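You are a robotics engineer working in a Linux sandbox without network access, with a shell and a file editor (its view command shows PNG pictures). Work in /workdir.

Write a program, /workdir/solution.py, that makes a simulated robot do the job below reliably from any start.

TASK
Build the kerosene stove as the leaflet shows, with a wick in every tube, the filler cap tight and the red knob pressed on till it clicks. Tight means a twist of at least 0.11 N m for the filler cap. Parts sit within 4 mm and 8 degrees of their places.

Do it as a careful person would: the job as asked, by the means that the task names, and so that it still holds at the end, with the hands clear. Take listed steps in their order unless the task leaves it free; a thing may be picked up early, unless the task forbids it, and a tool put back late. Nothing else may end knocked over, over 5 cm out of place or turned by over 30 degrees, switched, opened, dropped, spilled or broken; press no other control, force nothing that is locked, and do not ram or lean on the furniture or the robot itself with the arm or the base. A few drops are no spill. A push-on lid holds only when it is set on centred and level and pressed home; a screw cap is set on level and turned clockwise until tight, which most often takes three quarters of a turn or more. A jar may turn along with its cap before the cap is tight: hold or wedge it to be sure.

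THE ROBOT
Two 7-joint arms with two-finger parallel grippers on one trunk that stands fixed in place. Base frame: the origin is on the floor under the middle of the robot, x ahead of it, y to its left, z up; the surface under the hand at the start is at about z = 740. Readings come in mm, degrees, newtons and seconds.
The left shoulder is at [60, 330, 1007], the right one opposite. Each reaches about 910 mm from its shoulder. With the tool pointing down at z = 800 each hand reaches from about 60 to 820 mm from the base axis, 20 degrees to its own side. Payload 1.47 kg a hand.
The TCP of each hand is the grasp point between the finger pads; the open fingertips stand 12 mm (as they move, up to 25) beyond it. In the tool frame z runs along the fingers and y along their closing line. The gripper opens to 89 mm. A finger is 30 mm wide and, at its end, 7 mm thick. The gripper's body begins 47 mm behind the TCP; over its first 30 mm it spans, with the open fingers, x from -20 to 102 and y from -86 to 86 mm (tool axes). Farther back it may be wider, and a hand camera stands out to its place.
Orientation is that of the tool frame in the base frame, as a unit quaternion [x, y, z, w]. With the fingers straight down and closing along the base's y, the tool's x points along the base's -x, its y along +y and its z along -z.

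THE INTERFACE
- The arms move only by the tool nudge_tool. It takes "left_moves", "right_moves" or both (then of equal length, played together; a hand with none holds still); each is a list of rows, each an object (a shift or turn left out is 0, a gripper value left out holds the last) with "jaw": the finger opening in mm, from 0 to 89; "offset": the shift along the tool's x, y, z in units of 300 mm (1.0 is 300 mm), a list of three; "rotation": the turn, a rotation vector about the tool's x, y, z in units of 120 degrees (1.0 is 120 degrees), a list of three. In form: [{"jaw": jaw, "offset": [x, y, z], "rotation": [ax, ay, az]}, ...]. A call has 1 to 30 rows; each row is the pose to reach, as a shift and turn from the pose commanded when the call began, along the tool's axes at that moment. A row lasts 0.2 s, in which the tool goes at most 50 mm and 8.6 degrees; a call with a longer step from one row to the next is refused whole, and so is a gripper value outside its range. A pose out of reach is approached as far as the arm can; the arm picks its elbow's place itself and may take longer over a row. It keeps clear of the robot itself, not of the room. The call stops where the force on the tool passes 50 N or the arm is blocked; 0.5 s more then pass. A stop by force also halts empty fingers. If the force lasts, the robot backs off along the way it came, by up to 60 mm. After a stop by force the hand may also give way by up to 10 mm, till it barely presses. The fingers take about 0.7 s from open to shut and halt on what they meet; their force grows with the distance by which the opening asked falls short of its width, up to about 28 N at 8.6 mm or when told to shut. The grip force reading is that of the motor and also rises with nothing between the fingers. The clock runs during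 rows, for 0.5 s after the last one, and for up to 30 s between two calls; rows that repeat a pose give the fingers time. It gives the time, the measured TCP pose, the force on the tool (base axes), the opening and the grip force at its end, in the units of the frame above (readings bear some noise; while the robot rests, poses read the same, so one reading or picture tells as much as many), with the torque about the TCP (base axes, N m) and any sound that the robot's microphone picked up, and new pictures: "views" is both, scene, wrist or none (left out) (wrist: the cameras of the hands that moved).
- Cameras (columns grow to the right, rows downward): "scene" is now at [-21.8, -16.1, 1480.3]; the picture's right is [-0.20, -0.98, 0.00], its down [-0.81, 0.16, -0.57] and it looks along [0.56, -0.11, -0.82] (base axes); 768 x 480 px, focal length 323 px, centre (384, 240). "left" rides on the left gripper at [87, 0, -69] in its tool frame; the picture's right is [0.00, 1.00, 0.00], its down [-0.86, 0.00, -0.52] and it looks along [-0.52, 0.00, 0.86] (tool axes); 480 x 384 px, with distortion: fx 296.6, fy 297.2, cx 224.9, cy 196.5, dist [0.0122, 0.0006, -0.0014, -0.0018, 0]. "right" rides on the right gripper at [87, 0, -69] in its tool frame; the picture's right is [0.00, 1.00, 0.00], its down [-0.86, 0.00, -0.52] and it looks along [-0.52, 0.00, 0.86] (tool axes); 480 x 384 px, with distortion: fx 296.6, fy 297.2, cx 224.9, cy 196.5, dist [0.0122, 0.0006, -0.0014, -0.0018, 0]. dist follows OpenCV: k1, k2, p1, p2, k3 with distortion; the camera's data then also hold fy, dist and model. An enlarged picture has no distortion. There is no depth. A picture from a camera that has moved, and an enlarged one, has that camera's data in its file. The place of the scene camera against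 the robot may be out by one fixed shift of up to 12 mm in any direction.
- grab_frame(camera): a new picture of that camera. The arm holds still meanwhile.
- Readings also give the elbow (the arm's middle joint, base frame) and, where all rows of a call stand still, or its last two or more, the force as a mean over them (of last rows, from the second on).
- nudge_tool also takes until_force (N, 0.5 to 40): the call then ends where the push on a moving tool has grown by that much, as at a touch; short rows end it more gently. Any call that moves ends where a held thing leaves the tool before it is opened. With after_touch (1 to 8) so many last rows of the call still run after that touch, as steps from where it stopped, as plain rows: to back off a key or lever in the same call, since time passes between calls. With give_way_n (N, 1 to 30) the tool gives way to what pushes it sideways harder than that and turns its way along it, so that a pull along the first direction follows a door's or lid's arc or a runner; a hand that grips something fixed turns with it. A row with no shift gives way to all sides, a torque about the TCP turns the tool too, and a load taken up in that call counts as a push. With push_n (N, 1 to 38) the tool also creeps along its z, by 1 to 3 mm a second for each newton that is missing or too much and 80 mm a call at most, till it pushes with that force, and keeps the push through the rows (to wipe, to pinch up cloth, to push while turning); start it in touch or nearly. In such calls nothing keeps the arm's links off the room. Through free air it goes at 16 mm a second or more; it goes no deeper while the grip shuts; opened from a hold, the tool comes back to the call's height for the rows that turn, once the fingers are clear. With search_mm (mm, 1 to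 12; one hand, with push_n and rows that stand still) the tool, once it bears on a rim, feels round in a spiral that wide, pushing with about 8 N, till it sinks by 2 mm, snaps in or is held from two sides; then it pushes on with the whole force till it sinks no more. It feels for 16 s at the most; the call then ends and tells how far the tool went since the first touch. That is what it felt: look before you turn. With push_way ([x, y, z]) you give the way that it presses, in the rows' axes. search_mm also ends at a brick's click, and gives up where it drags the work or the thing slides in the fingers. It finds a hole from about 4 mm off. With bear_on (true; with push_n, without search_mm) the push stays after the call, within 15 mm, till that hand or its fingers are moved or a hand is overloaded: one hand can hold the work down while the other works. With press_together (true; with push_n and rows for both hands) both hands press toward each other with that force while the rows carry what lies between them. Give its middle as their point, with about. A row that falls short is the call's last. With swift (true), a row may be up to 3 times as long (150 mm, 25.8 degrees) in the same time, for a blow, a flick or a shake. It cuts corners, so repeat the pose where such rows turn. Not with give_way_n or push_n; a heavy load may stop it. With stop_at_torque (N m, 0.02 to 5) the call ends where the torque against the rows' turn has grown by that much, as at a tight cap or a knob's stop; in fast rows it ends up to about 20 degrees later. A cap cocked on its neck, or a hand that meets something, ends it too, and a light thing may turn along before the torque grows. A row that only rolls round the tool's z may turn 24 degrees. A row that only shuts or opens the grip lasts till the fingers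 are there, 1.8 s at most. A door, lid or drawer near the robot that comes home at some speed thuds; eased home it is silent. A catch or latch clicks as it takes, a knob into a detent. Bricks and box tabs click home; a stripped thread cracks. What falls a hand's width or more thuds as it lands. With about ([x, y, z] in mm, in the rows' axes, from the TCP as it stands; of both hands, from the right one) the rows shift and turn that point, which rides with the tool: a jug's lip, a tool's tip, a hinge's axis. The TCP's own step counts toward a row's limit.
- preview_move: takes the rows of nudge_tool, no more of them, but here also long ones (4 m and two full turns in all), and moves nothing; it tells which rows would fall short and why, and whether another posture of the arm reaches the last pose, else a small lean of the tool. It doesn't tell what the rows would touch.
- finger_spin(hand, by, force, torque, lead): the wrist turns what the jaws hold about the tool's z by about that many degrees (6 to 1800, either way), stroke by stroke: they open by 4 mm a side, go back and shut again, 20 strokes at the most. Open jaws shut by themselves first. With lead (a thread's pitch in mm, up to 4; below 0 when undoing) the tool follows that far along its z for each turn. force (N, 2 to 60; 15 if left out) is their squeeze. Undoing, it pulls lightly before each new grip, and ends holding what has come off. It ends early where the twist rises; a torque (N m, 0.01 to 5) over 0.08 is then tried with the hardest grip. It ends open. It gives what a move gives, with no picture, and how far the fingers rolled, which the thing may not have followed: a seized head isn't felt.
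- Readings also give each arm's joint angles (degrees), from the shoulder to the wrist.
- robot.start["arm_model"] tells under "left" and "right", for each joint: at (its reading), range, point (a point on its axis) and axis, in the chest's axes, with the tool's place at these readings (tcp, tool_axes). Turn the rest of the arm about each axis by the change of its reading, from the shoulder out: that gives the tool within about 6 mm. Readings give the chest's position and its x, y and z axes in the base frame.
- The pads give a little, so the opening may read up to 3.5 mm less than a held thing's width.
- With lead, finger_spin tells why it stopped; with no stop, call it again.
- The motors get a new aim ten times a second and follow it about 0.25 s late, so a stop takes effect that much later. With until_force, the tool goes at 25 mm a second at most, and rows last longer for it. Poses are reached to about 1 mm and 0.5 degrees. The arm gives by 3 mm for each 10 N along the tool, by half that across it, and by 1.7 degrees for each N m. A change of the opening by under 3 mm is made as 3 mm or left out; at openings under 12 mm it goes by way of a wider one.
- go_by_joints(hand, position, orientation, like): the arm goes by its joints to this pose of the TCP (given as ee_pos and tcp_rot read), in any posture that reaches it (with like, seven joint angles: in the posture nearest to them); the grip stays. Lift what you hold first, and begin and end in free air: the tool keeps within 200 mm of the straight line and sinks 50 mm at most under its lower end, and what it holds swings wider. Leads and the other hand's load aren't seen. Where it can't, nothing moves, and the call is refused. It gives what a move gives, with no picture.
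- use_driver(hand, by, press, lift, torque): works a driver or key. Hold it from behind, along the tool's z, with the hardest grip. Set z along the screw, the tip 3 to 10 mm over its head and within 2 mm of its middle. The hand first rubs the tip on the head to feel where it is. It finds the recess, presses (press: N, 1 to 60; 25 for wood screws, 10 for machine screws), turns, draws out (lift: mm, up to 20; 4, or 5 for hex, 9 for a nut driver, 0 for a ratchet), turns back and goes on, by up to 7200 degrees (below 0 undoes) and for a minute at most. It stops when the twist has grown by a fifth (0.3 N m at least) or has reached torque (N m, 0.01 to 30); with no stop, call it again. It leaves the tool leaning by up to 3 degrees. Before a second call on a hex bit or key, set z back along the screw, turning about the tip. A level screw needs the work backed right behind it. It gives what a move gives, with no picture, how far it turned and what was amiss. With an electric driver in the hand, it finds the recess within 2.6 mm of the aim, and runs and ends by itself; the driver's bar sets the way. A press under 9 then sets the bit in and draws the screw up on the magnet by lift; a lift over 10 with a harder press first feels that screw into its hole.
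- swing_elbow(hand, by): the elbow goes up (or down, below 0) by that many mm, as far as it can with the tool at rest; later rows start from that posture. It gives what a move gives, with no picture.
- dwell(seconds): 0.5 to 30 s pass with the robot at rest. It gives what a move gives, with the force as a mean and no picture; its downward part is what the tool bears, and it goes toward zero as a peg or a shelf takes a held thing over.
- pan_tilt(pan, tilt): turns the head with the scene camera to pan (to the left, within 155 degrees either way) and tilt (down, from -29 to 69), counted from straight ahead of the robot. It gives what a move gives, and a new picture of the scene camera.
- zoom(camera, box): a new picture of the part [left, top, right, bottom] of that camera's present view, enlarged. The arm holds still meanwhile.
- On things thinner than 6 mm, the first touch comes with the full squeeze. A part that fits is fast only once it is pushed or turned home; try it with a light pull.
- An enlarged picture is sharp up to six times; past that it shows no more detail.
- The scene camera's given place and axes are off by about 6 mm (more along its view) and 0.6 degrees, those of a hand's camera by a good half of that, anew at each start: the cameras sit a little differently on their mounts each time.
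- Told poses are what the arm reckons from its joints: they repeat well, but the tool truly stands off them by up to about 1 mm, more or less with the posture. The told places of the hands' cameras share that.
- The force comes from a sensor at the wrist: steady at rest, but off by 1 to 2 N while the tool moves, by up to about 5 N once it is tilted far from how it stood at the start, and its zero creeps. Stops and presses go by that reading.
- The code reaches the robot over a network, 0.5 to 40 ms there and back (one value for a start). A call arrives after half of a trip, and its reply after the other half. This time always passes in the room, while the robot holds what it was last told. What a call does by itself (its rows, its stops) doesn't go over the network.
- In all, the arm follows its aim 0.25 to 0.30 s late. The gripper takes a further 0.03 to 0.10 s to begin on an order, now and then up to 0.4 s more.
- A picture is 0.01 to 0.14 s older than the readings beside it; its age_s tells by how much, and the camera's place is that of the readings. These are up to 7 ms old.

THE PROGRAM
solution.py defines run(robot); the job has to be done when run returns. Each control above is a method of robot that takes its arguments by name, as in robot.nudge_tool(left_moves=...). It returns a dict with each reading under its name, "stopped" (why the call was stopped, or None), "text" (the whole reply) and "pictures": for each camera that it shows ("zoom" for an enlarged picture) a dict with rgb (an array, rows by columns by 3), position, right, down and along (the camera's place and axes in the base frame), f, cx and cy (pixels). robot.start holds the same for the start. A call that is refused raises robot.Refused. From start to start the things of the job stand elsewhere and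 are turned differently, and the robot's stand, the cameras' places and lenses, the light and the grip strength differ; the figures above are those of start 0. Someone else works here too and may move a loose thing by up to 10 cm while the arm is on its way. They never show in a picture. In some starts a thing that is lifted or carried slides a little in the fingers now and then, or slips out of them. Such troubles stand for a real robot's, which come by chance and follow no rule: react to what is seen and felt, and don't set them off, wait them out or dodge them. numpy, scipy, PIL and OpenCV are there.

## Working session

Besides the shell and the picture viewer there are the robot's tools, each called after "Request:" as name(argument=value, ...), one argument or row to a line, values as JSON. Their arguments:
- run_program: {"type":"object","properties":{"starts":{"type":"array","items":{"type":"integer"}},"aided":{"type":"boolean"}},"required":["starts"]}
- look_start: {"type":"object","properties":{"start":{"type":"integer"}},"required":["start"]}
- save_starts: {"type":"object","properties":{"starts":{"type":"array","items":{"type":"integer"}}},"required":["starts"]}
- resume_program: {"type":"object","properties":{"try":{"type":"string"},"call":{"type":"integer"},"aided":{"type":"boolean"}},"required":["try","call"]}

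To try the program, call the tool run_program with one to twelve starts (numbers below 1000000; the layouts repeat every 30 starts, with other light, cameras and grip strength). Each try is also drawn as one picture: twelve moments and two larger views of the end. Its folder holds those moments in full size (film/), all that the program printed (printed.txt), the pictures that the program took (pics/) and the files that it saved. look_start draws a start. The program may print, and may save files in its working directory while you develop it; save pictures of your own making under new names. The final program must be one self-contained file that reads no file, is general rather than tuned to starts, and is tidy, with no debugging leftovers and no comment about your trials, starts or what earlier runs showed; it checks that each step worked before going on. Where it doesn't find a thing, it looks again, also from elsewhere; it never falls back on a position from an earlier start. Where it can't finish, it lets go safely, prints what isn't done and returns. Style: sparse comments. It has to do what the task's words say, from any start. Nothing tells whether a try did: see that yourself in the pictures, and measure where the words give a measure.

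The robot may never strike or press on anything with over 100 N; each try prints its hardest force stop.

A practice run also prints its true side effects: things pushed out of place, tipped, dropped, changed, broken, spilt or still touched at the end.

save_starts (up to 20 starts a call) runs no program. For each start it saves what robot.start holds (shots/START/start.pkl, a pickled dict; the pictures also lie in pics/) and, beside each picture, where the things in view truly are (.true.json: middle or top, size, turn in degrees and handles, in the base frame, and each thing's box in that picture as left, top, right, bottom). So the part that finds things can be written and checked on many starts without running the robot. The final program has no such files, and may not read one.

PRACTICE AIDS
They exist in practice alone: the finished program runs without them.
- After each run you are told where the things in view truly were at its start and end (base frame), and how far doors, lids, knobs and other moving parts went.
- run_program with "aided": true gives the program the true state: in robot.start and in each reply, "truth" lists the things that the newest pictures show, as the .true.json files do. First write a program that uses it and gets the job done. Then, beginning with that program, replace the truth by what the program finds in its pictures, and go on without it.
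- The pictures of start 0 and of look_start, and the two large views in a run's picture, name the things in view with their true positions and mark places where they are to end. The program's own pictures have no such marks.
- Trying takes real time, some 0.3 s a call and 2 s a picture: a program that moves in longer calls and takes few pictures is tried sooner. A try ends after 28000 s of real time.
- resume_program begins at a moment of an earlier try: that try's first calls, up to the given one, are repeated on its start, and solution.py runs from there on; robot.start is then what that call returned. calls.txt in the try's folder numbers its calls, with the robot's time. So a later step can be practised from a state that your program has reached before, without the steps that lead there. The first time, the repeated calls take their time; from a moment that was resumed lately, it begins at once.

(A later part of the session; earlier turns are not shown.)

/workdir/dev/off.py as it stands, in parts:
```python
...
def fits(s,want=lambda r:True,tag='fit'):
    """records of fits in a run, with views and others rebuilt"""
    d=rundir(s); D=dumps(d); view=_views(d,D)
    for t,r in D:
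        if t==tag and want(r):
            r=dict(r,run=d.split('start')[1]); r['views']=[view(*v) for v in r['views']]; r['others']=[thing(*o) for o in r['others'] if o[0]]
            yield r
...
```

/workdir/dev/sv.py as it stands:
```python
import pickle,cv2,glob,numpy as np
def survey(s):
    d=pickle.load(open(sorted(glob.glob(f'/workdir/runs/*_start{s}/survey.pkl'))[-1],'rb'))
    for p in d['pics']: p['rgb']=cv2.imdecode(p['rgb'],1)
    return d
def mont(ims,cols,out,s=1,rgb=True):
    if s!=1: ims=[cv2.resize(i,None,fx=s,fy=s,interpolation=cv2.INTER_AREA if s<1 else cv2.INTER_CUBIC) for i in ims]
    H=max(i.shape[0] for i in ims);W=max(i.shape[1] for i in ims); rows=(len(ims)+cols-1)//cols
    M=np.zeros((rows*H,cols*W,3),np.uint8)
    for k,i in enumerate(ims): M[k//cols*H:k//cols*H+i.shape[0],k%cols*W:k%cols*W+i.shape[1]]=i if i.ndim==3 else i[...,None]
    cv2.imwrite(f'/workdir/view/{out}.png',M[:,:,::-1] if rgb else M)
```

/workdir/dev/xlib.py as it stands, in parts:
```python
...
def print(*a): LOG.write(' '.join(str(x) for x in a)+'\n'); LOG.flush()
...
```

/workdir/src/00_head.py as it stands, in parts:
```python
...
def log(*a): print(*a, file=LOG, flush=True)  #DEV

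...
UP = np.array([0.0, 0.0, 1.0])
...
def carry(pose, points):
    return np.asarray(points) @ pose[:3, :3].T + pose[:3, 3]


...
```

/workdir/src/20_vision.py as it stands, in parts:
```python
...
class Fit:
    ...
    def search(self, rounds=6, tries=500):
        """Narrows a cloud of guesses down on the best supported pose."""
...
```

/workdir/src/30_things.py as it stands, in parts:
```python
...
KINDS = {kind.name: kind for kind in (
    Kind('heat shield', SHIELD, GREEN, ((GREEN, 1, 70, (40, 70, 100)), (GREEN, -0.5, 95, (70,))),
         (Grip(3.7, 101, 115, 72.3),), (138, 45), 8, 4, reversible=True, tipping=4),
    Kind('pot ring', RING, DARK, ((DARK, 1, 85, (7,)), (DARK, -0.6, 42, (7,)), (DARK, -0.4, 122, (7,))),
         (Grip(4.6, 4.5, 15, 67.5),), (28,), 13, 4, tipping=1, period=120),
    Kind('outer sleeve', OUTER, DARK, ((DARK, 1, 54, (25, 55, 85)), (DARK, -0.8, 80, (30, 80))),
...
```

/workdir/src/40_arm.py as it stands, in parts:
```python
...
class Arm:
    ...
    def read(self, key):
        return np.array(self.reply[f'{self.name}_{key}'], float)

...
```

```bash
cd /workdir && sed -n 62,90p runs/025_start142/log.txt | cut -c1-200; python3 - <<'EOF'
import glob,re,collections
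for f in sorted(glob.glob('runs/02[1-5]_*/log.txt')):
    c=collections.Counter(); n=0; prev={}
    for l in open(f):
        m=re.search(r' ([lr]) \[.*? q \[(.*?)\]',l)
        if not m: continue
        q=[int(x) for x in m[2].split(',')]; n+=1
        st='flip' if abs(q[2])>110 else 'half' if abs(q[2])>70 else 'ok'
        if st!=prev.get(m[1],'ok') and st!='ok': c[st]+=1
        prev[m[1]]=st
        if max(abs(q[0]),abs(q[2]),abs(q[4]),abs(q[6]))>170: c['lim']+=1
    print(f[5:18],n,dict(c))
EOF
```

```text
    play15 t 113.4 l [522.9, 95.5, 1050.5] y47 l0 F [-0.1, 0.3, -0.2] Tz 0.0 w 88.8 q [25, 7, 1, 93, 0, 78, -105] b79 e [-0.2  0.9 -0.9] 
  travel left at 1073 2 2 to [ 621.8   147.81 1072.84]
    play22 t 118.6 l [621.1, 148.8, 1071.2] y158 l0 F [0.1, 0.2, -0.1] Tz 0.0 w 88.8 q [27, 25, -14, 67, 5, 88, -7] b89 e [-0.7  1.  -1.6] 
   settle [-1.02 -0.64  1.64] [ 0.18 -0.27 -0.29]
    play3 t 119.8 l [622.4, 147.9, 1072.7] y157 l0 F [0.1, 0.2, 0.1] Tz -0.01 w 88.8 q [27, 25, -14, 66, 6, 88, -8] b89 e [ 0.6  0.1 -0.1] 
  travel left at 1073 2 2 to [ 589.41  254.92 1051.41]
    play22 t 125.0 l [589.8, 255.6, 1051.2] y-93 l0 F [0.1, 0.1, 0.1] Tz 0.0 w 88.8 q [32, 12, -28, 89, 6, 79, 91] b79 e [ 0.4  0.7 -0.2] 
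  travel left at 1150 2 2 to [ 330.  370. 1150.]
    play16 t 128.9 l [330.4, 370.9, 1149.4] y-90 l0 F [0.1, 0.0, -0.2] Tz 0.0 w 88.8 q [31, -41, -22, 118, -14, 100, 100] b82 e [ 0.4  0.9 -0.6] 
    untwist t 130.5 l [330.0, 369.5, 1150.1] y-90 l0 F [0.1, 0.2, 0.2] Tz 0.0 w 88.8 q [-9, -36, 0, 118, 0, 97, 80] b82 e [0. 0. 0.] 
   ways [(np.float64(1.06), 0.81, 180), (np.float64(1.05), 0.81, 180), (0.47, 0.47, 13), (0.26, 0.26, 84), (0.25, 0.25, 95)]
   examined red knob q 0.81 [582.82 160.33 751.4 ]
   red knob [582.82 160.33 751.4 ] lean 180.0 axis [-0.  0. -1.]
   ways [(np.float64(0.71), 0.63, 155), (0.6, 0.6, 40), (np.float64(0.59), 0.58, 140), (np.float64(0.56), 0.57, 131), (0.56, 0.56, 47)]
filler cap [(0.8, 0.63)]
  travel left at 1150 2 2 to [ 444.89  410.85 1053.61]
    play23 t 143.4 l [435.0, 407.4, 1150.2] y104 l0 F [-0.1, 0.2, 0.0] Tz 0.0 w 88.8 q [27, -19, -30, 103, -9, 93, -77] b87 e [-0.4 -0.   0.1] 
    play10 t 146.0 l [445.0, 412.2, 1053.9] y89 l0 F [0.5, 0.0, 0.1] Tz 0.0 w 88.8 q [27, -20, -33, 119, -11, 78, -92] b77 e [0.1 1.4 0.3] 
  travel left at 1054 2 2 to [ 533.05  533.77 1053.61]
    play19 t 150.6 l [532.9, 535.1, 1054.6] y-161 l0 F [0.1, 0.1, -0.2] Tz -0.01 w 88.8 q [12, 8, -39, 94, 5, 79, -8] b79 e [-0.1  1.3  1. ] 
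   settle [ 0.3  -1.3  -0.99] [ 0.09  0.13 -0.29]
    play3 t 151.8 l [532.8, 534.0, 1053.6] y-161 l0 F [0.1, -0.4, 0.1] Tz 0.0 w 88.8 q [12, 8, -39, 94, 5, 78, -8] b79 e [-0.2  0.2 -0. ] 
  travel left at 1054 2 2 to [ 387.38  574.57 1053.61]
    play19 t 156.4 l [387.0, 574.7, 1053.3] y-51 l0 F [0.0, 0.1, -0.1] Tz 0.0 w 88.8 q [5, -17, -36, 117, -10, 77, 101] b77 e [-0.4  0.1 -0.3] 
  travel left at 1150 2 2 to [ 330.  370. 1150.]
    play15 t 160.1 l [330.0, 370.1, 1149.7] y-90 l0 F [0.3, -0.1, -0.2] Tz 0.0 w 88.8 q [18, -38, -15, 118, -9, 99, 94] b82 e [ 0.   0.1 -0.3] 
   ways [(0.76, 0.76, 24), (np.float64(0.71), 0.8, 155), (np.float64(0.71), 0.8, 155), (np.float64(0.33), 0.32, 64), (0.31, 0.31, 63)]
   examined filler cap q 0.76 [445.38 504.08 754.93]
   filler cap [445.38 504.08 754.93] lean 24.4 axis [-0.    0.41  0.91]
021_start101/ 338 {'half': 1, 'flip': 1, 'lim': 1}
021_start84/l 476 {}
021_start85/l 363 {}
021_start86/l 350 {}
021_start87/l 325 {}
021_start88/l 360 {}
021_start89/l 360 {}
021_start99/l 404 {'half': 1}
022_start114/ 410 {}
022_start117/ 360 {}
022_start120/ 373 {}
022_start121/ 372 {'half': 1}
022_start122/ 377 {}
022_start123/ 319 {}
022_start129/ 708 {'half': 22, 'flip': 8}
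022_start131/ 379 {}
023_start124/ 335 {}
023_start125/ 341 {}
023_start126/ 449 {'half': 2}
023_start127/ 349 {}
023_start128/ 402 {}
023_start130/ 619 {'half': 3}
023_start132/ 451 {}
023_start133/ 351 {}
024_start134/ 446 {}
024_start135/ 528 {'flip': 1, 'half': 1}
024_start136/ 538 {'half': 2, 'flip': 1}
024_start137/ 720 {'half': 4, 'flip': 2}
024_start138/ 400 {'half': 1, 'flip': 1}
024_start139/ 613 {'flip': 1, 'half': 2}
025_start140/ 1259 {'half': 5, 'flip': 2, 'lim': 1}
025_start141/ 1575 {'half': 9, 'flip': 1}
025_start142/ 64 {'half': 2, 'flip': 1, 'lim': 18}
025_start143/ 537 {'half': 2, 'flip': 1}
```

```bash
cd /workdir && grep -h "preview" runs/02[1-5]_*/log.txt | cut -c1-150 | sed 's/[0-9.]\+/N/g' | sort | uniq -c | sort -rn | head; for r in 140 141 143; do echo "== $r"; grep -nE "####|TROUBLE|^plan.*(cost [3-9][0-9]|cost [0-9]{3}|True)|examined (wick|leg) q 0.([5-9]|4[5-9])|^shove" runs/025_start$r/log.txt | sed 's/TROUBLE the .* slipped.*//; s/ wind .* open/ open/; s/  */ /g' | grep -v ':$' | cut -c1-110 | head -70; done
```

```text
    680    preview every row is in reach
== 140
271:TROUBLE out of reach
302:#### dropped wick [387.08 116.25 875.83] tank [410.43 65.84]
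513:#### dropped wick [419.02 79.87 876.68] tank [410.43 65.87]
688:#### dropped wick [426.87 81.73 876.27] tank [410.44 65.88]
923:#### dropped wick [408.09 151.84 856.43] tank [411.98 64.42]
1095: examined wick q 0.49 [401.9 143.41 838.29]
1168:TROUBLE the fingers met something on the way to the wick
1261: examined wick q 0.50 [347.86 165.4 766.26]
1340: examined wick q 0.52 [402.06 142.87 825.81]
1463:plan wick cost 41.1 right slant 31 31 open 26 level 45 stopover False cpu 599
1582:TROUBLE no wick is to be seen
1635: examined wick q 0.67 [400.28 216.88 754.01]
1752:plan wick cost 88.4 left slant 0 0 open 26 level 45 stopover True cpu 742
1761:TROUBLE the fingers met something on the way to the wick
1789: examined wick q 0.68 [400.34 216.81 754. ]
1800: examined wick q 0.53 [363.14 185.97 745.06]
1802:plan wick cost 88.5 left slant 0 0 open 26 level 45 stopover True cpu 811
1810:plan wick cost 61.9 right slant 24 60 open 19 level 45 stopover False cpu 826
1849:shove wick [363.14 185.97 745.06] right slant 15 way [22.15 33.31] 1
1884: examined wick q 0.55 [364.22 187.38 745.04]
1886:TROUBLE no hand can bring the wick to its place
1900:TROUBLE no hand can bring the wick to its place
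1925: examined wick q 0.55 [364.23 187.64 745.06]
1927:TROUBLE no hand can bring the wick to its place
1952: examined wick q 0.52 [364.33 187.64 745.06]
1954:TROUBLE no hand can bring the wick to its place
1979: examined wick q 0.55 [364.21 187.54 745.05]
1981:TROUBLE no hand can bring the wick to its place
2006: examined wick q 0.54 [364.2 187.67 745.05]
2008:TROUBLE no hand can bring the wick to its place
2033: examined wick q 0.54 [364.23 187.7 745.05]
2035:TROUBLE no hand can bring the wick to its place
2036:#### hopeless wick it failed again and again
2125:#### dropped leg [430.87 -22.45 940.19] tank [411.79 66.15]
2439:#### dropped leg [383.18 -47.77 939.39] tank [411.47 66.48]
2472: examined leg q 0.72 [439.47 -70.2 750.16]
2487: examined leg q 0.52 [393.28 -52.27 764.57]
2502:#### dropped leg [407.48 -9.47 938.38] tank [411.54 66.57]
2658: examined leg q 0.46 [410.26 -52.58 773.19]
2660:plan leg cost 77.5 left slant 60 31 open 23 level 112 stopover False cpu 1366
2665:TROUBLE the leg is not where it was
2704: examined leg q 0.51 [395.11 -75.18 760.38]
2706:TROUBLE no hand can bring the leg to its place
2739: examined leg q 0.56 [392.24 -64.41 755.96]
2741:TROUBLE no hand can bring the leg to its place
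2771: examined leg q 0.71 [442.55 -75.52 753.08]
2773:TROUBLE no hand can bring the leg to its place
2774:#### hopeless leg it failed again and again
== 141
329:#### dropped wick [441.32 37.63 876.13] tank [468.9 -30.6]
364: examined wick q 0.74 [418.38 100.66 766.25]
410:#### dropped wick [458.75 11.7 856.13] tank [470.64 -30.82]
683:TROUBLE no wick is to be seen
872:TROUBLE no wick is to be seen
1058:#### hopeless wick the wick is nowhere to be seen
1124:TROUBLE the outer sleeve does not go onto its seat
1179:TROUBLE the outer sleeve does not go onto its seat
1314:TROUBLE the outer sleeve does not go onto its seat
1368:TROUBLE the outer sleeve does not go onto its seat
1502:TROUBLE the outer sleeve does not go onto its seat
1557:TROUBLE the outer sleeve does not go onto its seat
1849:#### dropped leg [ 450.85 -154.82 939.88] tank [470.38 -29.55]
1997:#### dropped leg [ 487.09 -114.43 939.98] tank [471.41 -28.22]
2065:#### dropped leg [ 489.27 -110.42 939.48] tank [471.45 -28.21]
2243:#### dropped leg [ 498.77 -100.46 940.28] tank [471.41 -28.23]
2269: examined leg q 0.72 [ 510.87 -165.08 746.99]
2294: examined wick q 0.47 [ 508.62 -162.44 745.04]
2308:#### dropped leg [ 416.25 -160.25 940.28] tank [471.24 -28.6 ]
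2333:#### dropped leg [ 456.38 -122.35 940.28] tank [471.3 -28.6]
2453: examined leg q 0.72 [ 407.78 -162.91 808.97]
2497:#### dropped leg [356.6 -96.75 940.18] tank [472.07 -28.72]
2649: examined leg q 0.47 [525.28 107.68 747. ]
2651:shove leg [ 510.87 -165.08 746.99] left slant 0 way [77.12 21.26] 1
2687: examined leg q 0.59 [ 586.1 -146.23 747.02]
2725:plan leg cost 52.0 right slant 30 60 open 30 level 85 stopover False cpu 1227
2754:shove leg [525.28 107.68 747. ] left slant 15 way [39.99 -1.04] 2
3108:TROUBLE no leg is to be seen
3489:TROUBLE no leg is to be seen
3854:#### hopeless leg the leg is nowhere to be seen
== 143
231:#### dropped wick [501.72 174.07 875.13] tank [506.2 122.81]
262: examined wick q 0.69 [422.24 268.57 753.98]
264:plan wick cost 46.4 left slant 37 53 open 26 level 45 stopover False cpu 72
304:#### dropped wick [489.35 151.29 876.34] tank [507.33 124.09]
476: examined wick q 0.80 [442.14 199.19 823.13]
548:#### dropped wick [463.78 160.6 876.24] tank [507.23 124.25]
580: examined wick q 0.66 [399.28 241.39 745.02]
582:plan wick cost 89.4 left slant 0 0 open 26 level 35 stopover True cpu 224
600:plan wick cost 49.4 right slant 37 53 open 26 level 45 stopover False cpu 229
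713:#### dropped wick [493.45 164.33 856.03] tank [506.79 123.08]
830:#### dropped wick [491.78 165.69 855.93] tank [505.97 124.47]
881: examined wick q 0.76 [516.39 209.7 800.88]
905: examined wick q 0.45 [521.87 259.97 741.6 ]
1005:plan wick cost 70.0 right slant 37 53 open 19 level 45 stopover False cpu 406
1041:TROUBLE the wick does not line up
1076:TROUBLE the wick does not line up
1081:TROUBLE out of reach
1110:TROUBLE the wick does not line up
1115:TROUBLE out of reach
1116:#### hopeless wick it failed again and again
```

```bash
cd /workdir && ls runs/025_start140/film | head -30; cat dev/big.py; sed -n 1802,1886p runs/025_start140/log.txt | grep -v "travel\|untwist\|ways" | cut -c1-210 | head -60
```

```text
00_0s.png
01_108s.png
02_235s.png
03_586s.png
04_1023s.png
05_1425s.png
06_1975s.png
07_2694s.png
08_3506s.png
09_4350s.png
10_5093s.png
11_5663s.png
import sys,re,glob,numpy as np
np.set_printoptions(precision=1,suppress=True,linewidth=200)
vec=lambda s:np.array(s.replace(',',' ').split(),float)
for d in sorted(sum((glob.glob(f'/workdir/runs/{p}*') for p in sys.argv[1:]),[])):
    kind=None; ws=[]
    for l in open(d+'/log.txt'):
        m=re.match(r'==== (.*) go (\d)',l)
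        if m: kind=m[1]; ws=[]; first=True; continue
        m=re.search(r'play\d+ t \S+ [lr] \[(.*?)\] y(\S+) l.* w (\S+) q',l)
        if m: yaw=np.radians(float(m[2])); ws.append(float(m[3]))
        m=re.search(r'near (\S+) far (\S+)',l)
        if m: nf=m[1],m[2]
        m=re.search(r'fit(\d+) held q (\S+) .* d \[(.*?)\] rot \[(.*?)\]',l)
        if m:
            R=np.array([[np.cos(yaw),np.sin(yaw),0],[-np.sin(yaw),np.cos(yaw),0],[0,0,1]])
            dd,r=R@vec(m[3]),R@vec(m[4])
            if first and (np.linalg.norm(dd)>4.5 or np.linalg.norm(r)>3.5):
                print(d[-12:],kind,m[1],nf,dd,r,ws[-4:]); first=False
        if 'slipped' in l: print(d[-12:],l.strip(),ws[-4:])
plan wick cost 88.5 left slant 0 0 wind 144 109 open 26 level 45 stopover True cpu 811
   preview every row is in reach
    play30 t 3781.2 l [402.3, 213.2, 816.3] y125 l0 F [0.1, -0.6, -0.9] Tz -0.02 w 25.6 q [53, -5, -35, 150, -5, 34, -32] b34 e [ 0.1 -0.9  0.6] 
    play3 t 3782.4 l [402.1, 212.4, 805.5] y125 l0 F [0.2, -0.7, -0.8] Tz -0.02 w 25.6 q [54, -3, -35, 150, -3, 31, -33] b32 e [-0.1 -1.7  0.6] 
   settle [ 1.31  1.1  -0.58] [-0.05  0.18  0.15]
    play3 t 3783.6 l [403.1, 214.2, 804.4] y125 l0 F [0.2, -0.9, -0.9] Tz -0.01 w 25.6 q [54, -3, -35, 150, -3, 31, -33] b32 e [ 0.9  0.1 -0.5] 
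  fit82 refit q 0.67 [('l', 129, 0.69), ('s', 36, 0.61)] at [383.46 240.41 750.61] d [-1.81  2.16 -3.4 ] rot [-6.1 -4.3 -0.4] lean 82.5 sd [0.89 0.48 0.72 0.19 0.59]
plan wick cost 61.9 right slant 24 60 wind 246 247 open 19 level 45 stopover False cpu 826
    play30 t 3805.1 l [331.6, 368.7, 1150.0] y-92 l0 F [0.3, -0.7, -1.0] Tz -0.02 w 25.6 q [11, -37, -11, 118, -6, 98, 89] b82 e [0.7 0.7 0. ] 
    play3 t 3806.3 l [330.2, 370.7, 1150.0] y-90 l0 F [0.4, -0.7, -1.0] Tz -0.02 w 25.6 q [12, -37, -12, 118, -7, 98, 91] b82 e [0.2 0.7 0. ] 
   preview every row is in reach
    play23 t 3811.8 r [368.2, 26.8, 1148.1] y-103 l18 F [1.2, -0.5, -0.3] Tz 0.06 w 18.4 q [42, -8, 0, 100, 15, 79, -36] b71 e [ 1.6  0.5 -1.9] 
    play19 t 3816.1 r [411.8, 208.6, 809.2] y-57 l24 F [0.9, -0.5, -0.3] Tz 0.02 w 18.8 q [47, 46, 2, 77, 25, 62, -85] b52 e [ 1.9 -1.6 -2.8] 
   settle [-3.2   1.15  1.51] [ 0.24 -0.09  0.47]
    play3 t 3817.3 r [409.5, 210.5, 812.6] y-57 l24 F [1.0, -0.4, -0.4] Tz 0.04 w 18.8 q [47, 45, 2, 77, 25, 61, -85] b51 e [-0.4  0.3  0.6] 
  fit83 refit q 0.58 [('r', 108, 0.73), ('s', 82, 0.39)] at [383.08 239.71 751.37] d [-0.38 -0.7   0.75] rot [-0.6 -0.1  1.8] lean 81.9 sd [0.52 0.5  0.49 0.19 0.74]
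    play3 t 3818.9 r [410.0, 211.0, 813.0] y-55 l24 F [0.6, -0.3, -0.2] Tz 0.03 w 18.8 q [47, 47, 2, 75, 24, 63, -85] b53 e [-0.4  0.3 -0.2] 
    play9 t 3821.3 r [410.2, 211.2, 780.2] y-55 l24 F [0.6, -0.1, 0.1] Tz 0.02 w 18.8 q [47, 50, 3, 75, 24, 60, -87] b51 e [-0.2  0.5  0.3] 
    play3 t 3822.7 r [410.2, 211.2, 780.2] y-55 l24 F [0.7, -0.4, -0.2] Tz 0.02 w 10.0 q [47, 50, 3, 75, 24, 60, -87] b51 e [-0.2  0.5  0.3] 
    play5 t 3824.3 r [410.3, 210.8, 824.9] y-55 l24 F [0.7, -0.2, -0.5] Tz 0.03 w 10.0 q [47, 46, 3, 75, 23, 64, -84] b54 e [-0.1  0.1 -0. ] 
spin cost 16.7 rise 19.0 spin 325
    play26 t 3830.9 r [358.7, 56.8, 898.4] y-46 l60 F [-0.1, -1.2, -0.2] Tz -0.01 w 10.0 q [85, 30, -13, 101, -43, 86, -43] b44 e [-0.1 -0.2 -0.8] 
  fit84 tank q 0.51 [('r', 666, 0.53)] at [411.63  64.5  740.93] d [ 1.21 -1.32  0.93] rot [ 0.  -0.  -0.2] lean 0.0 sd [0.24 0.16 0.12 0.   0.  ]
  fit85 tank q 0.18 [('s', 529, 0.17)] at [412.29  65.39 740.28] d [0.66 0.88 0.28] rot [-0.  0.  0.] lean 0.0 sd [1.4  1.26 1.31 0.   0.  ]
  slides [(0.51, 0.49), (0.33, 0.26), (0.38, 0.32), (0.43, 0.37), (0.32, 0.25)]
  fit86 held q 0.51 [('r', 68, 0.54)] at [374.06  38.68 854.18] d [-0.64 -1.11 -1.12] rot [-0.1  0.2 -0. ] lean 0.3 sd [0.7  0.18 0.2  0.39 0.77]
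    play5 t 3833.7 r [359.7, 56.7, 899.6] y-45 l60 F [-0.3, -1.1, -0.2] Tz 0.01 w 10.0 q [85, 30, -13, 101, -44, 86, -43] b43 e [-0.8 -0.2 -0.7] 
    play5 t 3835.3 r [360.2, 56.8, 888.7] y-45 l60 F [-0.1, -1.3, 0.0] Tz 0.0 w 10.0 q [85, 31, -13, 101, -43, 85, -43] b43 e [-0.3 -0.1 -0.6] 
    play9 t 3837.7 r [360.1, 57.0, 882.0] y-46 l60 F [-0.5, -1.8, 2.3] Tz 0.01 w 10.0 q [85, 31, -12, 101, -43, 84, -42] b43 e [-0.4  0.1  0.7] 
    play5 t 3838.8 r [360.3, 56.9, 882.0] y-46 l60 F [0.1, -1.7, 0.6] Tz -0.01 w 10.0 q [84, 31, -12, 101, -43, 84, -42] b43 e [-0.2  0.   7.7] ["stopped in row 3 (right hand): the force on the tool changed by 
lowered to 26.7 peck 0 off [-0.16  0.04]
    play4 t 3840.2 r [360.2, 57.3, 888.9] y-46 l60 F [-0.1, -1.1, -0.5] Tz -0.01 w 10.0 q [84, 31, -12, 101, -44, 85, -43] b43 e [-0.1  0.4 -0.4] 
    play3 t 3841.3 r [361.2, 56.4, 889.7] y-45 l60 F [0.0, -0.9, -0.1] Tz -0.04 w 10.0 q [84, 31, -12, 101, -44, 85, -43] b43 e [-0.2  0.5  0.4] 
    play9 t 3843.7 r [361.3, 56.4, 881.1] y-46 l60 F [-0.2, -1.2, -0.3] Tz 0.01 w 10.0 q [84, 32, -12, 101, -44, 85, -42] b43 e [-0.1  0.5 -0.2] 
    play5 t 3845.3 r [362.0, 55.8, 874.1] y-45 l60 F [2.0, -1.8, 0.2] Tz -0.02 w 10.0 q [84, 32, -12, 101, -44, 84, -42] b43 e [ 0.6 -0.1 -0.2] 
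lowered to 18.8 peck 1 off [ 0.63 -0.14]
    play3 t 3846.7 r [361.5, 56.1, 873.9] y-45 l60 F [-0.1, -1.3, -0.4] Tz 0.01 w 16.8 q [84, 32, -12, 101, -44, 84, -42] b43 e [ 0.1  0.2 -0.4] 
    play8 t 3848.9 r [361.6, 56.4, 929.7] y-45 l60 F [0.0, -1.1, -0.4] Tz -0.02 w 16.8 q [84, 27, -12, 100, -44, 89, -46] b43 e [0.2 0.2 0. ] 
  fit87 tank q 0.59 [('r', 576, 0.6)] at [412.27  64.98 741.1 ] d [0.65 0.47 1.1 ] rot [ 0.  -0.   0.2] lean 0.0 sd [0.24 0.15 0.15 0.   0.  ]
  fit88 tank q 0.01 [('s', 185, 0.01)] at [412.31  65.   740.02] d [0.04 0.02 0.02] rot [ 0. -0. -0.] lean 0.0 sd [1.64 1.55 1.4  0.   0.  ]
  near 0.57 far 0.52
  fit89 seated q 0.57 [('r', 53, 0.62)] at [377.39  39.5  811.4 ] d [0.84 0.2  0.4 ] rot [ 0.1  0.2 -0. ] lean 0.3 sd [0.99 0.38 0.28 0.46 0.65]
==== wick go 0 t 3849 cpu 830
shove wick [363.14 185.97 745.06] right slant 15 way [22.15 33.31] 1
    play15 t 3866.9 r [327.6, 166.0, 815.7] y-34 l15 F [-0.1, -2.0, 2.6] Tz -0.07 w 0.0 q [70, 30, -4, 101, -16, 52, -69] b48 e [-0.  -0.1  0.4] 
    play10 t 3867.9 r [327.4, 166.0, 815.7] y-34 l15 F [0.2, -0.9, 0.8] Tz -0.06 w 0.0 q [70, 30, -4, 101, -16, 52, -69] b49 e [-0.2 -0.1 40.4] ["stopped in row 2 (right hand): the force on the tool changed by 
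    play9 t 3870.3 r [328.1, 166.2, 860.7] y-34 l15 F [0.6, -0.9, -0.5] Tz -0.05 w 0.0 q [70, 26, -3, 99, -15, 57, -70] b54 e [0.7 0.2 0. ] 
    play30 t 3877.0 r [329.3, -207.8, 1147.5] y174 l5 F [0.5, -0.6, -0.5] Tz -0.02 w 0.0 q [45, -30, -15, 113, -4, 99, 37] b80 e [ 0.1 -1.6 -2.5] 
    play14 t 3880.4 r [330.0, -371.4, 1147.0] y90 l0 F [0.9, -0.5, -0.5] Tz -0.02 w 0.0 q [16, -38, -14, 118, -9, 98, 93] b82 e [ 0.  -1.4 -3. ] 
   settle [1.4 0.  3. ] [-0.16 -0.32 -0.16]
    play3 t 3881.5 r [330.6, -370.3, 1150.2] y90 l0 F [1.0, -0.7, -0.5] Tz -0.04 w 0.0 q [16, -38, -14, 118, -9, 98, 93] b82 e [ 0.6 -0.3  0.2] 
    play23 t 3887.6 l [302.0, 194.0, 1150.8] y101 l0 F [0.1, -0.5, -1.2] Tz -0.02 w 25.6 q [67, -40, -22, 117, -13, 100, -31] b82 e [0.7 0.9 0.8] 
    play16 t 3891.4 l [290.4, 125.7, 1045.9] y40 l0 F [0.2, -0.5, -1.1] Tz -0.03 w 25.6 q [87, -42, -32, 133, -20, 84, -76] b80 e [-0.1 -0.6  1.4] 
   settle [ 0.4 -0.4 -1.4] [-0.05  0.47 -0.14]
    play3 t 3892.6 l [290.6, 126.9, 1043.8] y40 l0 F [0.3, -0.6, -0.8] Tz -0.02 w 25.6 q [86, -42, -32, 133, -21, 84, -76] b79 e [ 0.1  0.6 -0.7] 
    elbow 26 t 3893.8 l [290.5, 127.0, 1044.0] y40 l0 F [0.5, -0.6, -1.2] Tz -0.02 w 25.6 q [62, -35, -15, 134, -9, 80, -89] b79 e [ 0.   0.7 -0.5] 
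    play19 t 3898.4 l [443.9, 138.8, 1044.6] y150 l0 F [0.3, -0.6, -1.0] Tz -0.03 w 25.6 q [38, -10, -11, 114, -2, 74, -2] b75 e [-0.2  0.7  0.1] 
    play19 t 3903.0 l [380.4, 278.7, 1044.6] y-101 l0 F [0.4, -0.6, -1.2] Tz -0.03 w 25.6 q [17, -30, -6, 132, -3, 77, 91] b78 e [-0.   0.3  0.1] 
    play12 t 3906.1 l [329.8, 370.3, 1149.6] y-90 l0 F [0.4, -0.5, -1.1] Tz -0.02 w 25.6 q [11, -37, -12, 118, -7, 98, 90] b82 e [-0.2  0.3 -0.4] 
noted bench mem ['VmHWM:\t  537308 kB\n']
```

```bash
cd /workdir && sed -n 1848,1856p runs/025_start140/log.txt | cut -c1-600; grep -n "386[0-9]\.[0-9]" runs/025_start140/calls.txt | cut -c1-300; grep -n "fitted\|seated" runs/025_start140/log.txt | head -3 | cut -c1-200; cat > dev/t36.py <<'EOF'
exec(open('/workdir/dev/off.py').read())
run=sys.argv[1]; idx=[int(a) for a in sys.argv[2:]]
rs=list(fits(run,tag='close')); print(len(rs))
ims=[]
for i in idx:
    r=rs[i]; p=carry(r['pose'],KINDS[r['kind']].height/2*UP); print(i,r['kind'],p)
    row=[cv2.resize(((v.rgb/255)**.75*255).astype(np.uint8),(300,300)) for v in r['views']]
    row+= [np.zeros((300,300,3),np.uint8)]*(4-len(row))
    ims.append(np.hstack(row))
cv2.imwrite('view/a.png',np.vstack(ims)[...,::-1])
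EOF
grep -n "examined" runs/025_start140/log.txt | awk '{print NR-1": "$0}' | sed -n '18,60p' | cut -c1-80 | grep -E "q 0.[4-9]"
```

```text
==== wick go 0 t 3849 cpu 830
shove wick [363.14 185.97 745.06] right slant 15 way [22.15 33.31] 1
  travel right at 930 2 2 to [327.6  166.13 815.28]
    play15 t 3866.9 r [327.6, 166.0, 815.7] y-34 l15 F [-0.1, -2.0, 2.6] Tz -0.07 w 0.0 q [70, 30, -4, 101, -16, 52, -69] b48 e [-0.  -0.1  0.4] 
    play10 t 3867.9 r [327.4, 166.0, 815.7] y-34 l15 F [0.2, -0.9, 0.8] Tz -0.06 w 0.0 q [70, 30, -4, 101, -16, 52, -69] b49 e [-0.2 -0.1 40.4] ["stopped in row 2 (right hand): the force on the tool changed by as much as was asked; the commanded pose now lies on the row's line, as far along as the tool got"]
    play9 t 3870.3 r [328.1, 166.2, 860.7] y-34 l15 F [0.6, -0.9, -0.5] Tz -0.05 w 0.0 q [70, 26, -3, 99, -15, 57, -70] b54 e [0.7 0.2 0. ] 
  travel right at 1150 2 2 to [ 330. -370. 1150.]
    play30 t 3877.0 r [329.3, -207.8, 1147.5] y174 l5 F [0.5, -0.6, -0.5] Tz -0.02 w 0.0 q [45, -30, -15, 113, -4, 99, 37] b80 e [ 0.1 -1.6 -2.5] 
    play14 t 3880.4 r [330.0, -371.4, 1147.0] y90 l0 F [0.9, -0.5, -0.5] Tz -0.02 w 0.0 q [16, -38, -14, 118, -9, 98, 93] b82 e [ 0.  -1.4 -3. ] 
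1725:1725 3866.9 s nudge_tool
1726:1726 3867.9 s nudge_tool
119:  fit7 seated q 0.71 [('l', 152, 0.75), ('s', 24, 0.5)] at [317.18  66.75 805.54] d [0.12 0.41 0.54] rot [-0.2 -0.   0. ] lean 0.2 sd [0.19 0.21 0.36 0.39 0.38]
147:  fit14 seated q 0.79 [('l', 99, 0.82), ('s', 91, 0.74)] at [457.08 -16.2  807.14] d [0.52 0.11 0.14] rot [-0.4 -0.2 -0. ] lean 0.4 sd [0.24 0.17 0.3  0.38 0.38]
199:  fit19 seated q 0.83 [('l', 101, 0.83), ('s', 82, 0.83)] at [457.77 -17.2  800.89] d [-0.03  0.42 -0.61] rot [ 0.2 -0.9  0. ] lean 0.9 sd [0.21 0.27 0.34 0.36 0.37]
30: 1002:   examined wick q 0.40 [348.19 167.12 778.15]
35: 1095:   examined wick q 0.49 [401.9  143.41 838.29]
39: 1206:   examined wick q 0.40 [376.14 134.82 872.15]
44: 1261:   examined wick q 0.50 [347.86 165.4  766.26]
48: 1340:   examined wick q 0.52 [402.06 142.87 825.81]
54: 1635:   examined wick q 0.67 [400.28 216.88 754.01]
58: 1789:   examined wick q 0.68 [400.34 216.81 754.  ]
59: 1800:   examined wick q 0.53 [363.14 185.97 745.06]
```

```bash
cd /workdir && python3 dev/t36.py 025_start140 35 44 59 61
```

```text
84
35 wick [403.33 143.29 857.92]
44 wick [357.   168.41 769.48]
59 wick [363.59 185.65 743.62]
61 wick [362.17 187.03 747.72]
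```

View /workdir/view/a.png

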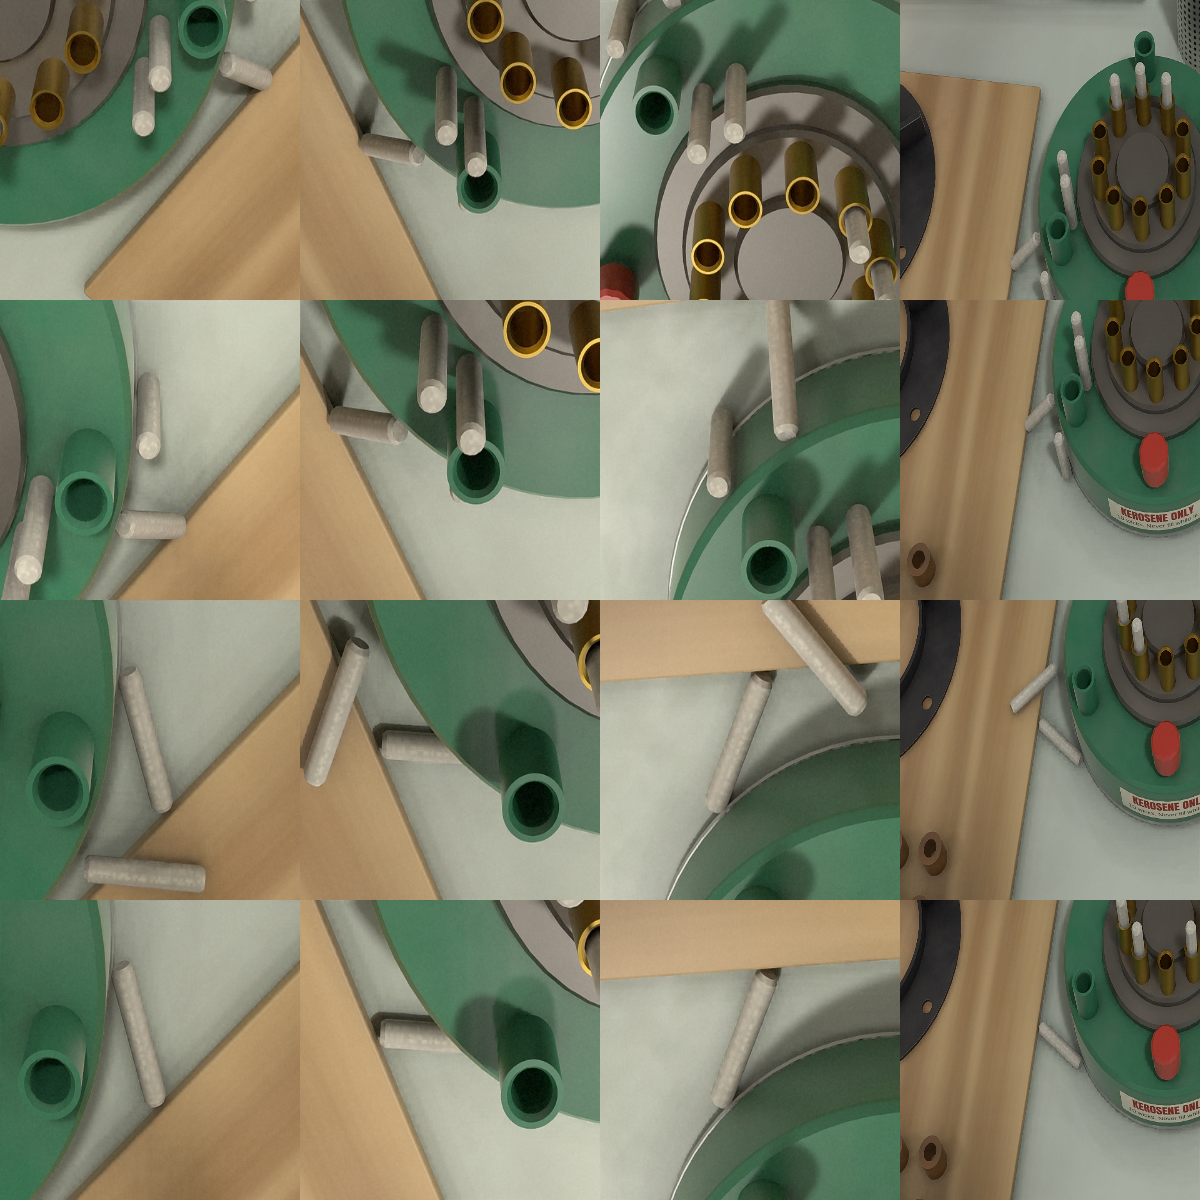

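```bash
cd /workdir && sed -n 1005,1042p runs/025_start143/log.txt | grep -v "tank q" | cut -c1-200; cat dev/fm.py
```

```text
plan wick cost 70.0 right slant 37 53 wind 301 99 open 19 level 45 stopover False cpu 406
   preview every row is in reach
  travel right at 1150 2 2 to [495.65 212.4  856.28]
    play22 t 1911.2 r [421.0, -41.4, 1149.6] y-108 l21 F [-0.1, -0.4, 0.7] Tz 0.02 w 18.9 q [26, 19, 26, 61, -18, 119, -26] b60 e [-0.4  0.7 -0.4] 
    play25 t 1916.7 r [494.2, 213.3, 856.7] y-7 l37 F [-0.7, -0.1, 0.8] Tz 0.02 w 18.9 q [40, 46, 28, 80, -66, 60, -76] b30 e [-1.4  0.9  0.4] 
   settle [ 0.98  0.7  -1.27] [-0.16 -0.11  0.11]
    play3 t 1917.9 r [496.3, 212.4, 855.7] y-7 l37 F [-0.4, -0.1, 0.9] Tz 0.03 w 18.9 q [40, 46, 28, 79, -66, 60, -77] b31 e [ 0.7 -0.  -0.6] 
  fit73 refit q 0.67 [('r', 92, 0.7)] at [544.71 206.21 798.53] d [ 2.33 -0.09 -2.37] rot [1.  7.8 1.1] lean 82.2 sd [0.76 0.49 1.52 0.26 0.52]
    play4 t 1919.5 r [502.0, 210.6, 860.6] y-6 l29 F [-0.1, -0.4, 0.8] Tz 0.03 w 18.9 q [36, 47, 32, 76, -58, 61, -86] b39 e [ 0.2 -0.4 -0.4] 
    play9 t 1921.9 r [501.9, 210.7, 827.3] y-6 l29 F [-0.4, 0.0, 0.7] Tz 0.02 w 18.9 q [37, 50, 30, 76, -60, 58, -84] b36 e [ 0.1 -0.3 -0.4] 
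    play3 t 1923.5 r [502.0, 210.7, 827.4] y-6 l29 F [-0.4, -0.2, 0.8] Tz 0.02 w 10.0 q [37, 50, 30, 76, -60, 58, -84] b36 e [ 0.2 -0.3 -0.3] 
    play5 t 1925.0 r [502.0, 210.7, 872.6] y-6 l29 F [-0.4, -0.1, 0.8] Tz 0.01 w 10.0 q [36, 46, 32, 76, -57, 62, -87] b40 e [ 0.2 -0.3 -0.1] 
spin cost 20.6 rise 19.0 spin 170
  travel right at 923 2 2 to [469.54 170.45 902.7 ]
    play28 t 1931.6 r [474.2, 173.9, 922.6] y-171 l39 F [-0.1, -0.2, 0.9] Tz 0.02 w 10.0 q [54, 25, 3, 100, -53, 42, 84] b22 e [ 1.3 -0.7 -0.1] 
    play9 t 1933.9 r [470.3, 170.2, 902.2] y170 l53 F [-0.3, -0.2, 0.9] Tz 0.05 w 10.0 q [65, 31, -2, 96, -64, 56, 115] b18 e [ 0.8 -0.2 -0.5] 
  slides [(0.51, 0.44), (0.57, 0.5), (0.58, 0.5), (0.6, 0.52), (0.59, 0.51)]
  fit76 held q 0.60 [('r', 71, 0.61)] at [495.23 167.37 840.52] d [  2.46   1.06 -14.84] rot [ 0.2 -0.6  0. ] lean 0.5 sd [0.29 0.16 0.97 0.21 0.32]
    play6 t 1936.7 r [470.1, 169.2, 917.1] y170 l52 F [-0.4, -0.1, 0.7] Tz 0.02 w 10.0 q [65, 30, -1, 96, -63, 57, 112] b20 e [ 1.   0.4 -0.7] 
  slides [(0.54, 0.53), (0.55, 0.47), (0.56, 0.49), (0.55, 0.48), (0.47, 0.41)]
  fit79 held q 0.54 [('r', 98, 0.55)] at [489.33 164.75 870.08] d [-5.26 -1.1  14.81] rot [ 0.   0.7 -0. ] lean 0.8 sd [0.23 0.13 0.96 0.17 0.34]
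    play6 t 1939.4 r [473.9, 170.3, 902.6] y170 l53 F [-0.5, -0.1, 1.1] Tz 0.03 w 10.0 q [65, 31, -2, 96, -64, 56, 114] b18 e [ 0.2  0.4 -0.2] 
  slides [(0.57, 0.5), (0.23, 0.11), (0.37, 0.26), (0.26, 0.16), (0.55, 0.43)]
  fit82 held q 0.57 [('r', 101, 0.59)] at [503.09 164.09 856.15] d [ 9.54 -1.72  0.39] rot [-0.1 -0.7 -0. ] lean 0.5 sd [0.25 0.13 0.87 0.19 0.41]
    play5 t 1942.0 r [465.5, 171.2, 902.6] y170 l52 F [-0.2, -0.3, 0.5] Tz 0.06 w 10.0 q [66, 31, -1, 96, -64, 56, 114] b19 e [ 0.4 -0.3 -0.1] 
  slides [(0.46, 0.44), (0.51, 0.44), (0.53, 0.46), (0.65, 0.59), (0.58, 0.49)]
  fit85 held q 0.65 [('r', 106, 0.65)] at [486.31 166.79 840.44] d [ -7.96   1.76 -15.45] rot [0.  0.5 0. ] lean 0.6 sd [0.23 0.15 0.91 0.19 0.32]
    play6 t 1944.8 r [472.3, 169.1, 918.2] y170 l53 F [-0.3, -0.2, 0.7] Tz 0.04 w 10.0 q [65, 30, -2, 96, -64, 57, 113] b19 e [-0.  -0.5  0.2] 
TROUBLE the wick does not line up
==== wick go 3 t 1945 cpu 411
import sys,cv2,numpy as np,glob,os
# usage: fm.py cols scale run fitnumbers...   (or run:number)
cols,s,run=int(sys.argv[1]),float(sys.argv[2]),sys.argv[3]
ims=[]
for n in sys.argv[4:]:
    r=run
    if ':' in n: r,n=n.split(':')
    d=sorted(glob.glob(f'/workdir/runs/{r}*')+glob.glob(f'/workdir/runs/*_start{r}'))[-1]
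    f=glob.glob(f'{d}/fit{int(n):03d}_*.jpg')[0]
    im=cv2.resize(cv2.imread(f),None,fx=s,fy=s,interpolation=cv2.INTER_AREA)
    cv2.putText(im,r+' '+os.path.basename(f)[:-4],(3,12),0,.45,(0,255,255),1); ims.append(im)
H=max(i.shape[0] for i in ims);W=max(i.shape[1] for i in ims)
M=np.zeros(((len(ims)+cols-1)//cols*H,cols*W,3),np.uint8)
for k,i in enumerate(ims): M[k//cols*H:k//cols*H+i.shape[0],k%cols*W:k%cols*W+i.shape[1]]=i
cv2.imwrite('/workdir/view/a.png',M)
```

```bash
cd /workdir && python3 dev/fm.py 3 0.9 025_start143 73 76 79 82 85
```

```text
(no output)
```

View /workdir/view/a.png

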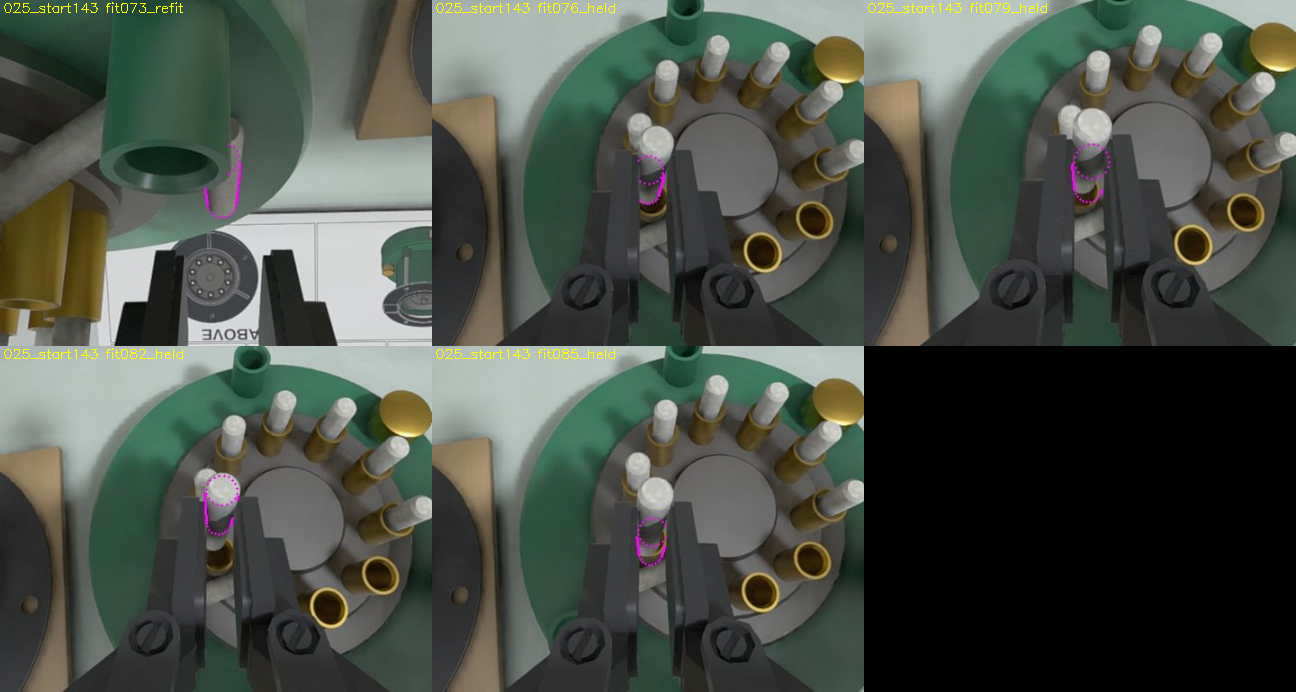

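```bash
cd /workdir && cat dev/t32.py; sed -n 410,690p runs/025_start141/log.txt | grep -E "examined|^wick|noted|TROUBLE" | cut -c1-260 | head -30
```

```text
exec(open('/workdir/dev/off.py').read())
def log(*a): print(*a)
run,name=sys.argv[1],sys.argv[2]; which=[int(a) for a in sys.argv[3:]]
N=notes(run); b0,v0=next(N)
for i,(b,v) in enumerate(N,1):
    if i not in which: continue
    for a,c in zip(v0[:6],v[:6]): c.before=a
    kind=KINDS[name]; t=time.time()
    g=b.guesses(kind,b.table(v),True); others=[x for x in b.things() if x.shape is not kind.holder]
    g=[x for x in g if not x[1].clashes(others)]
    print(i,len(v),round(time.time()-t,1),[(round(l,2),p.middle.round().astype(int).tolist(),round(lean(p.pose))) for l,p in g[:8]])
    print([p.middle for p in detect(1,g,v,others)])
TROUBLE the wick slipped out of the fingers
noted bench mem ['VmHWM:\t  469408 kB\n']
wick [(0.63, 0.24), (0.62, 0.24), (0.61, 0.1), (0.58, -0.03), (0.58, -0.05), (0.57, -0.06), (0.57, -0.03), (0.57, -0.09), (0.57, -0.03), (0.57, -0.05), (0.57, -0.06), (0.57, -0.19), (0.57, 0.1), (0.57, -0.04), (0.56, -0.06)]
wick [(0.41, 0.33), (0.41, 0.33), (0.4, 0.38), (0.38, 0.19), (0.38, 0.26), (0.38, 0.33), (0.38, 0.31), (0.37, 0.21), (0.35, 0.24), (0.35, 0.32), (0.34, 0.25), (0.33, 0.35), (0.32, 0.26), (0.31, 0.28), (0.31, 0.35)]
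noted bench mem ['VmHWM:\t  534280 kB\n']
wick [(0.59, 0.05), (0.58, 0.1), (0.57, 0.05), (0.56, 0.05), (0.5, 0.0), (0.49, 0.24), (0.47, 0.1), (0.47, 0.05), (0.44, 0.14), (0.44, 0.1), (0.42, 0.05), (0.42, 0.05), (0.42, 0.01), (0.42, 0.1), (0.41, 0.3)]
wick [(0.42, 0.1), (0.4, 0.4), (0.39, 0.33), (0.37, 0.27), (0.35, 0.24), (0.34, 0.3), (0.34, 0.3), (0.28, 0.35), (0.27, 0.28), (0.27, 0.35), (0.26, 0.22), (0.26, 0.12), (0.24, 0.28), (0.23, 0.44), (0.23, 0.35)]
   examined wick q 0.21 [305.77 120.66 745.22]
wick [(0.42, 0.14), (0.39, 0.28), (0.37, 0.28), (0.35, 0.26), (0.34, 0.29), (0.34, 0.37), (0.28, 0.35), (0.27, 0.34), (0.27, 0.35), (0.26, 0.29), (0.26, 0.14), (0.24, 0.28), (0.23, 0.41), (0.23, 0.27), (0.22, 0.31)]
noted bench mem ['VmHWM:\t  533984 kB\n']
wick [(0.47, 0.24), (0.45, 0.05), (0.44, 0.1), (0.42, 0.11), (0.4, 0.06), (0.39, -0.01), (0.39, 0.05), (0.39, 0.18), (0.39, 0.01), (0.39, 0.08), (0.39, 0.1), (0.39, 0.22), (0.39, -0.03), (0.39, 0.03), (0.39, 0.1)]
wick [(0.38, 0.37), (0.31, 0.2), (0.22, 0.43), (0.22, 0.39), (0.21, 0.18), (0.21, 0.18), (0.2, 0.39), (0.19, 0.25), (0.19, 0.42), (0.18, 0.44), (0.18, 0.45), (0.18, 0.25), (0.18, 0.42), (0.17, 0.24), (0.17, 0.3)]
   examined wick q 0.33 [531.34 111.44 749.02]
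wick [(0.38, 0.28), (0.31, 0.28), (0.22, 0.39), (0.21, 0.22), (0.19, 0.26), (0.18, 0.46), (0.18, 0.23), (0.18, 0.43), (0.17, 0.25), (0.17, 0.32), (0.17, 0.41), (0.16, 0.43), (0.16, 0.39), (0.16, 0.31), (0.16, 0.36)]
   examined wick q 0.34 [582.92 108.77 747.12]
wick [(0.38, 0.26), (0.31, 0.29), (0.22, 0.39), (0.21, 0.27), (0.19, 0.26), (0.18, 0.23), (0.18, 0.44), (0.17, 0.23), (0.17, 0.31), (0.17, 0.42), (0.16, 0.4), (0.16, 0.38), (0.16, 0.36), (0.16, 0.32), (0.16, 0.41)]
   examined wick q 0.39 [694.88 284.42 756.83]
TROUBLE no wick is to be seen
```

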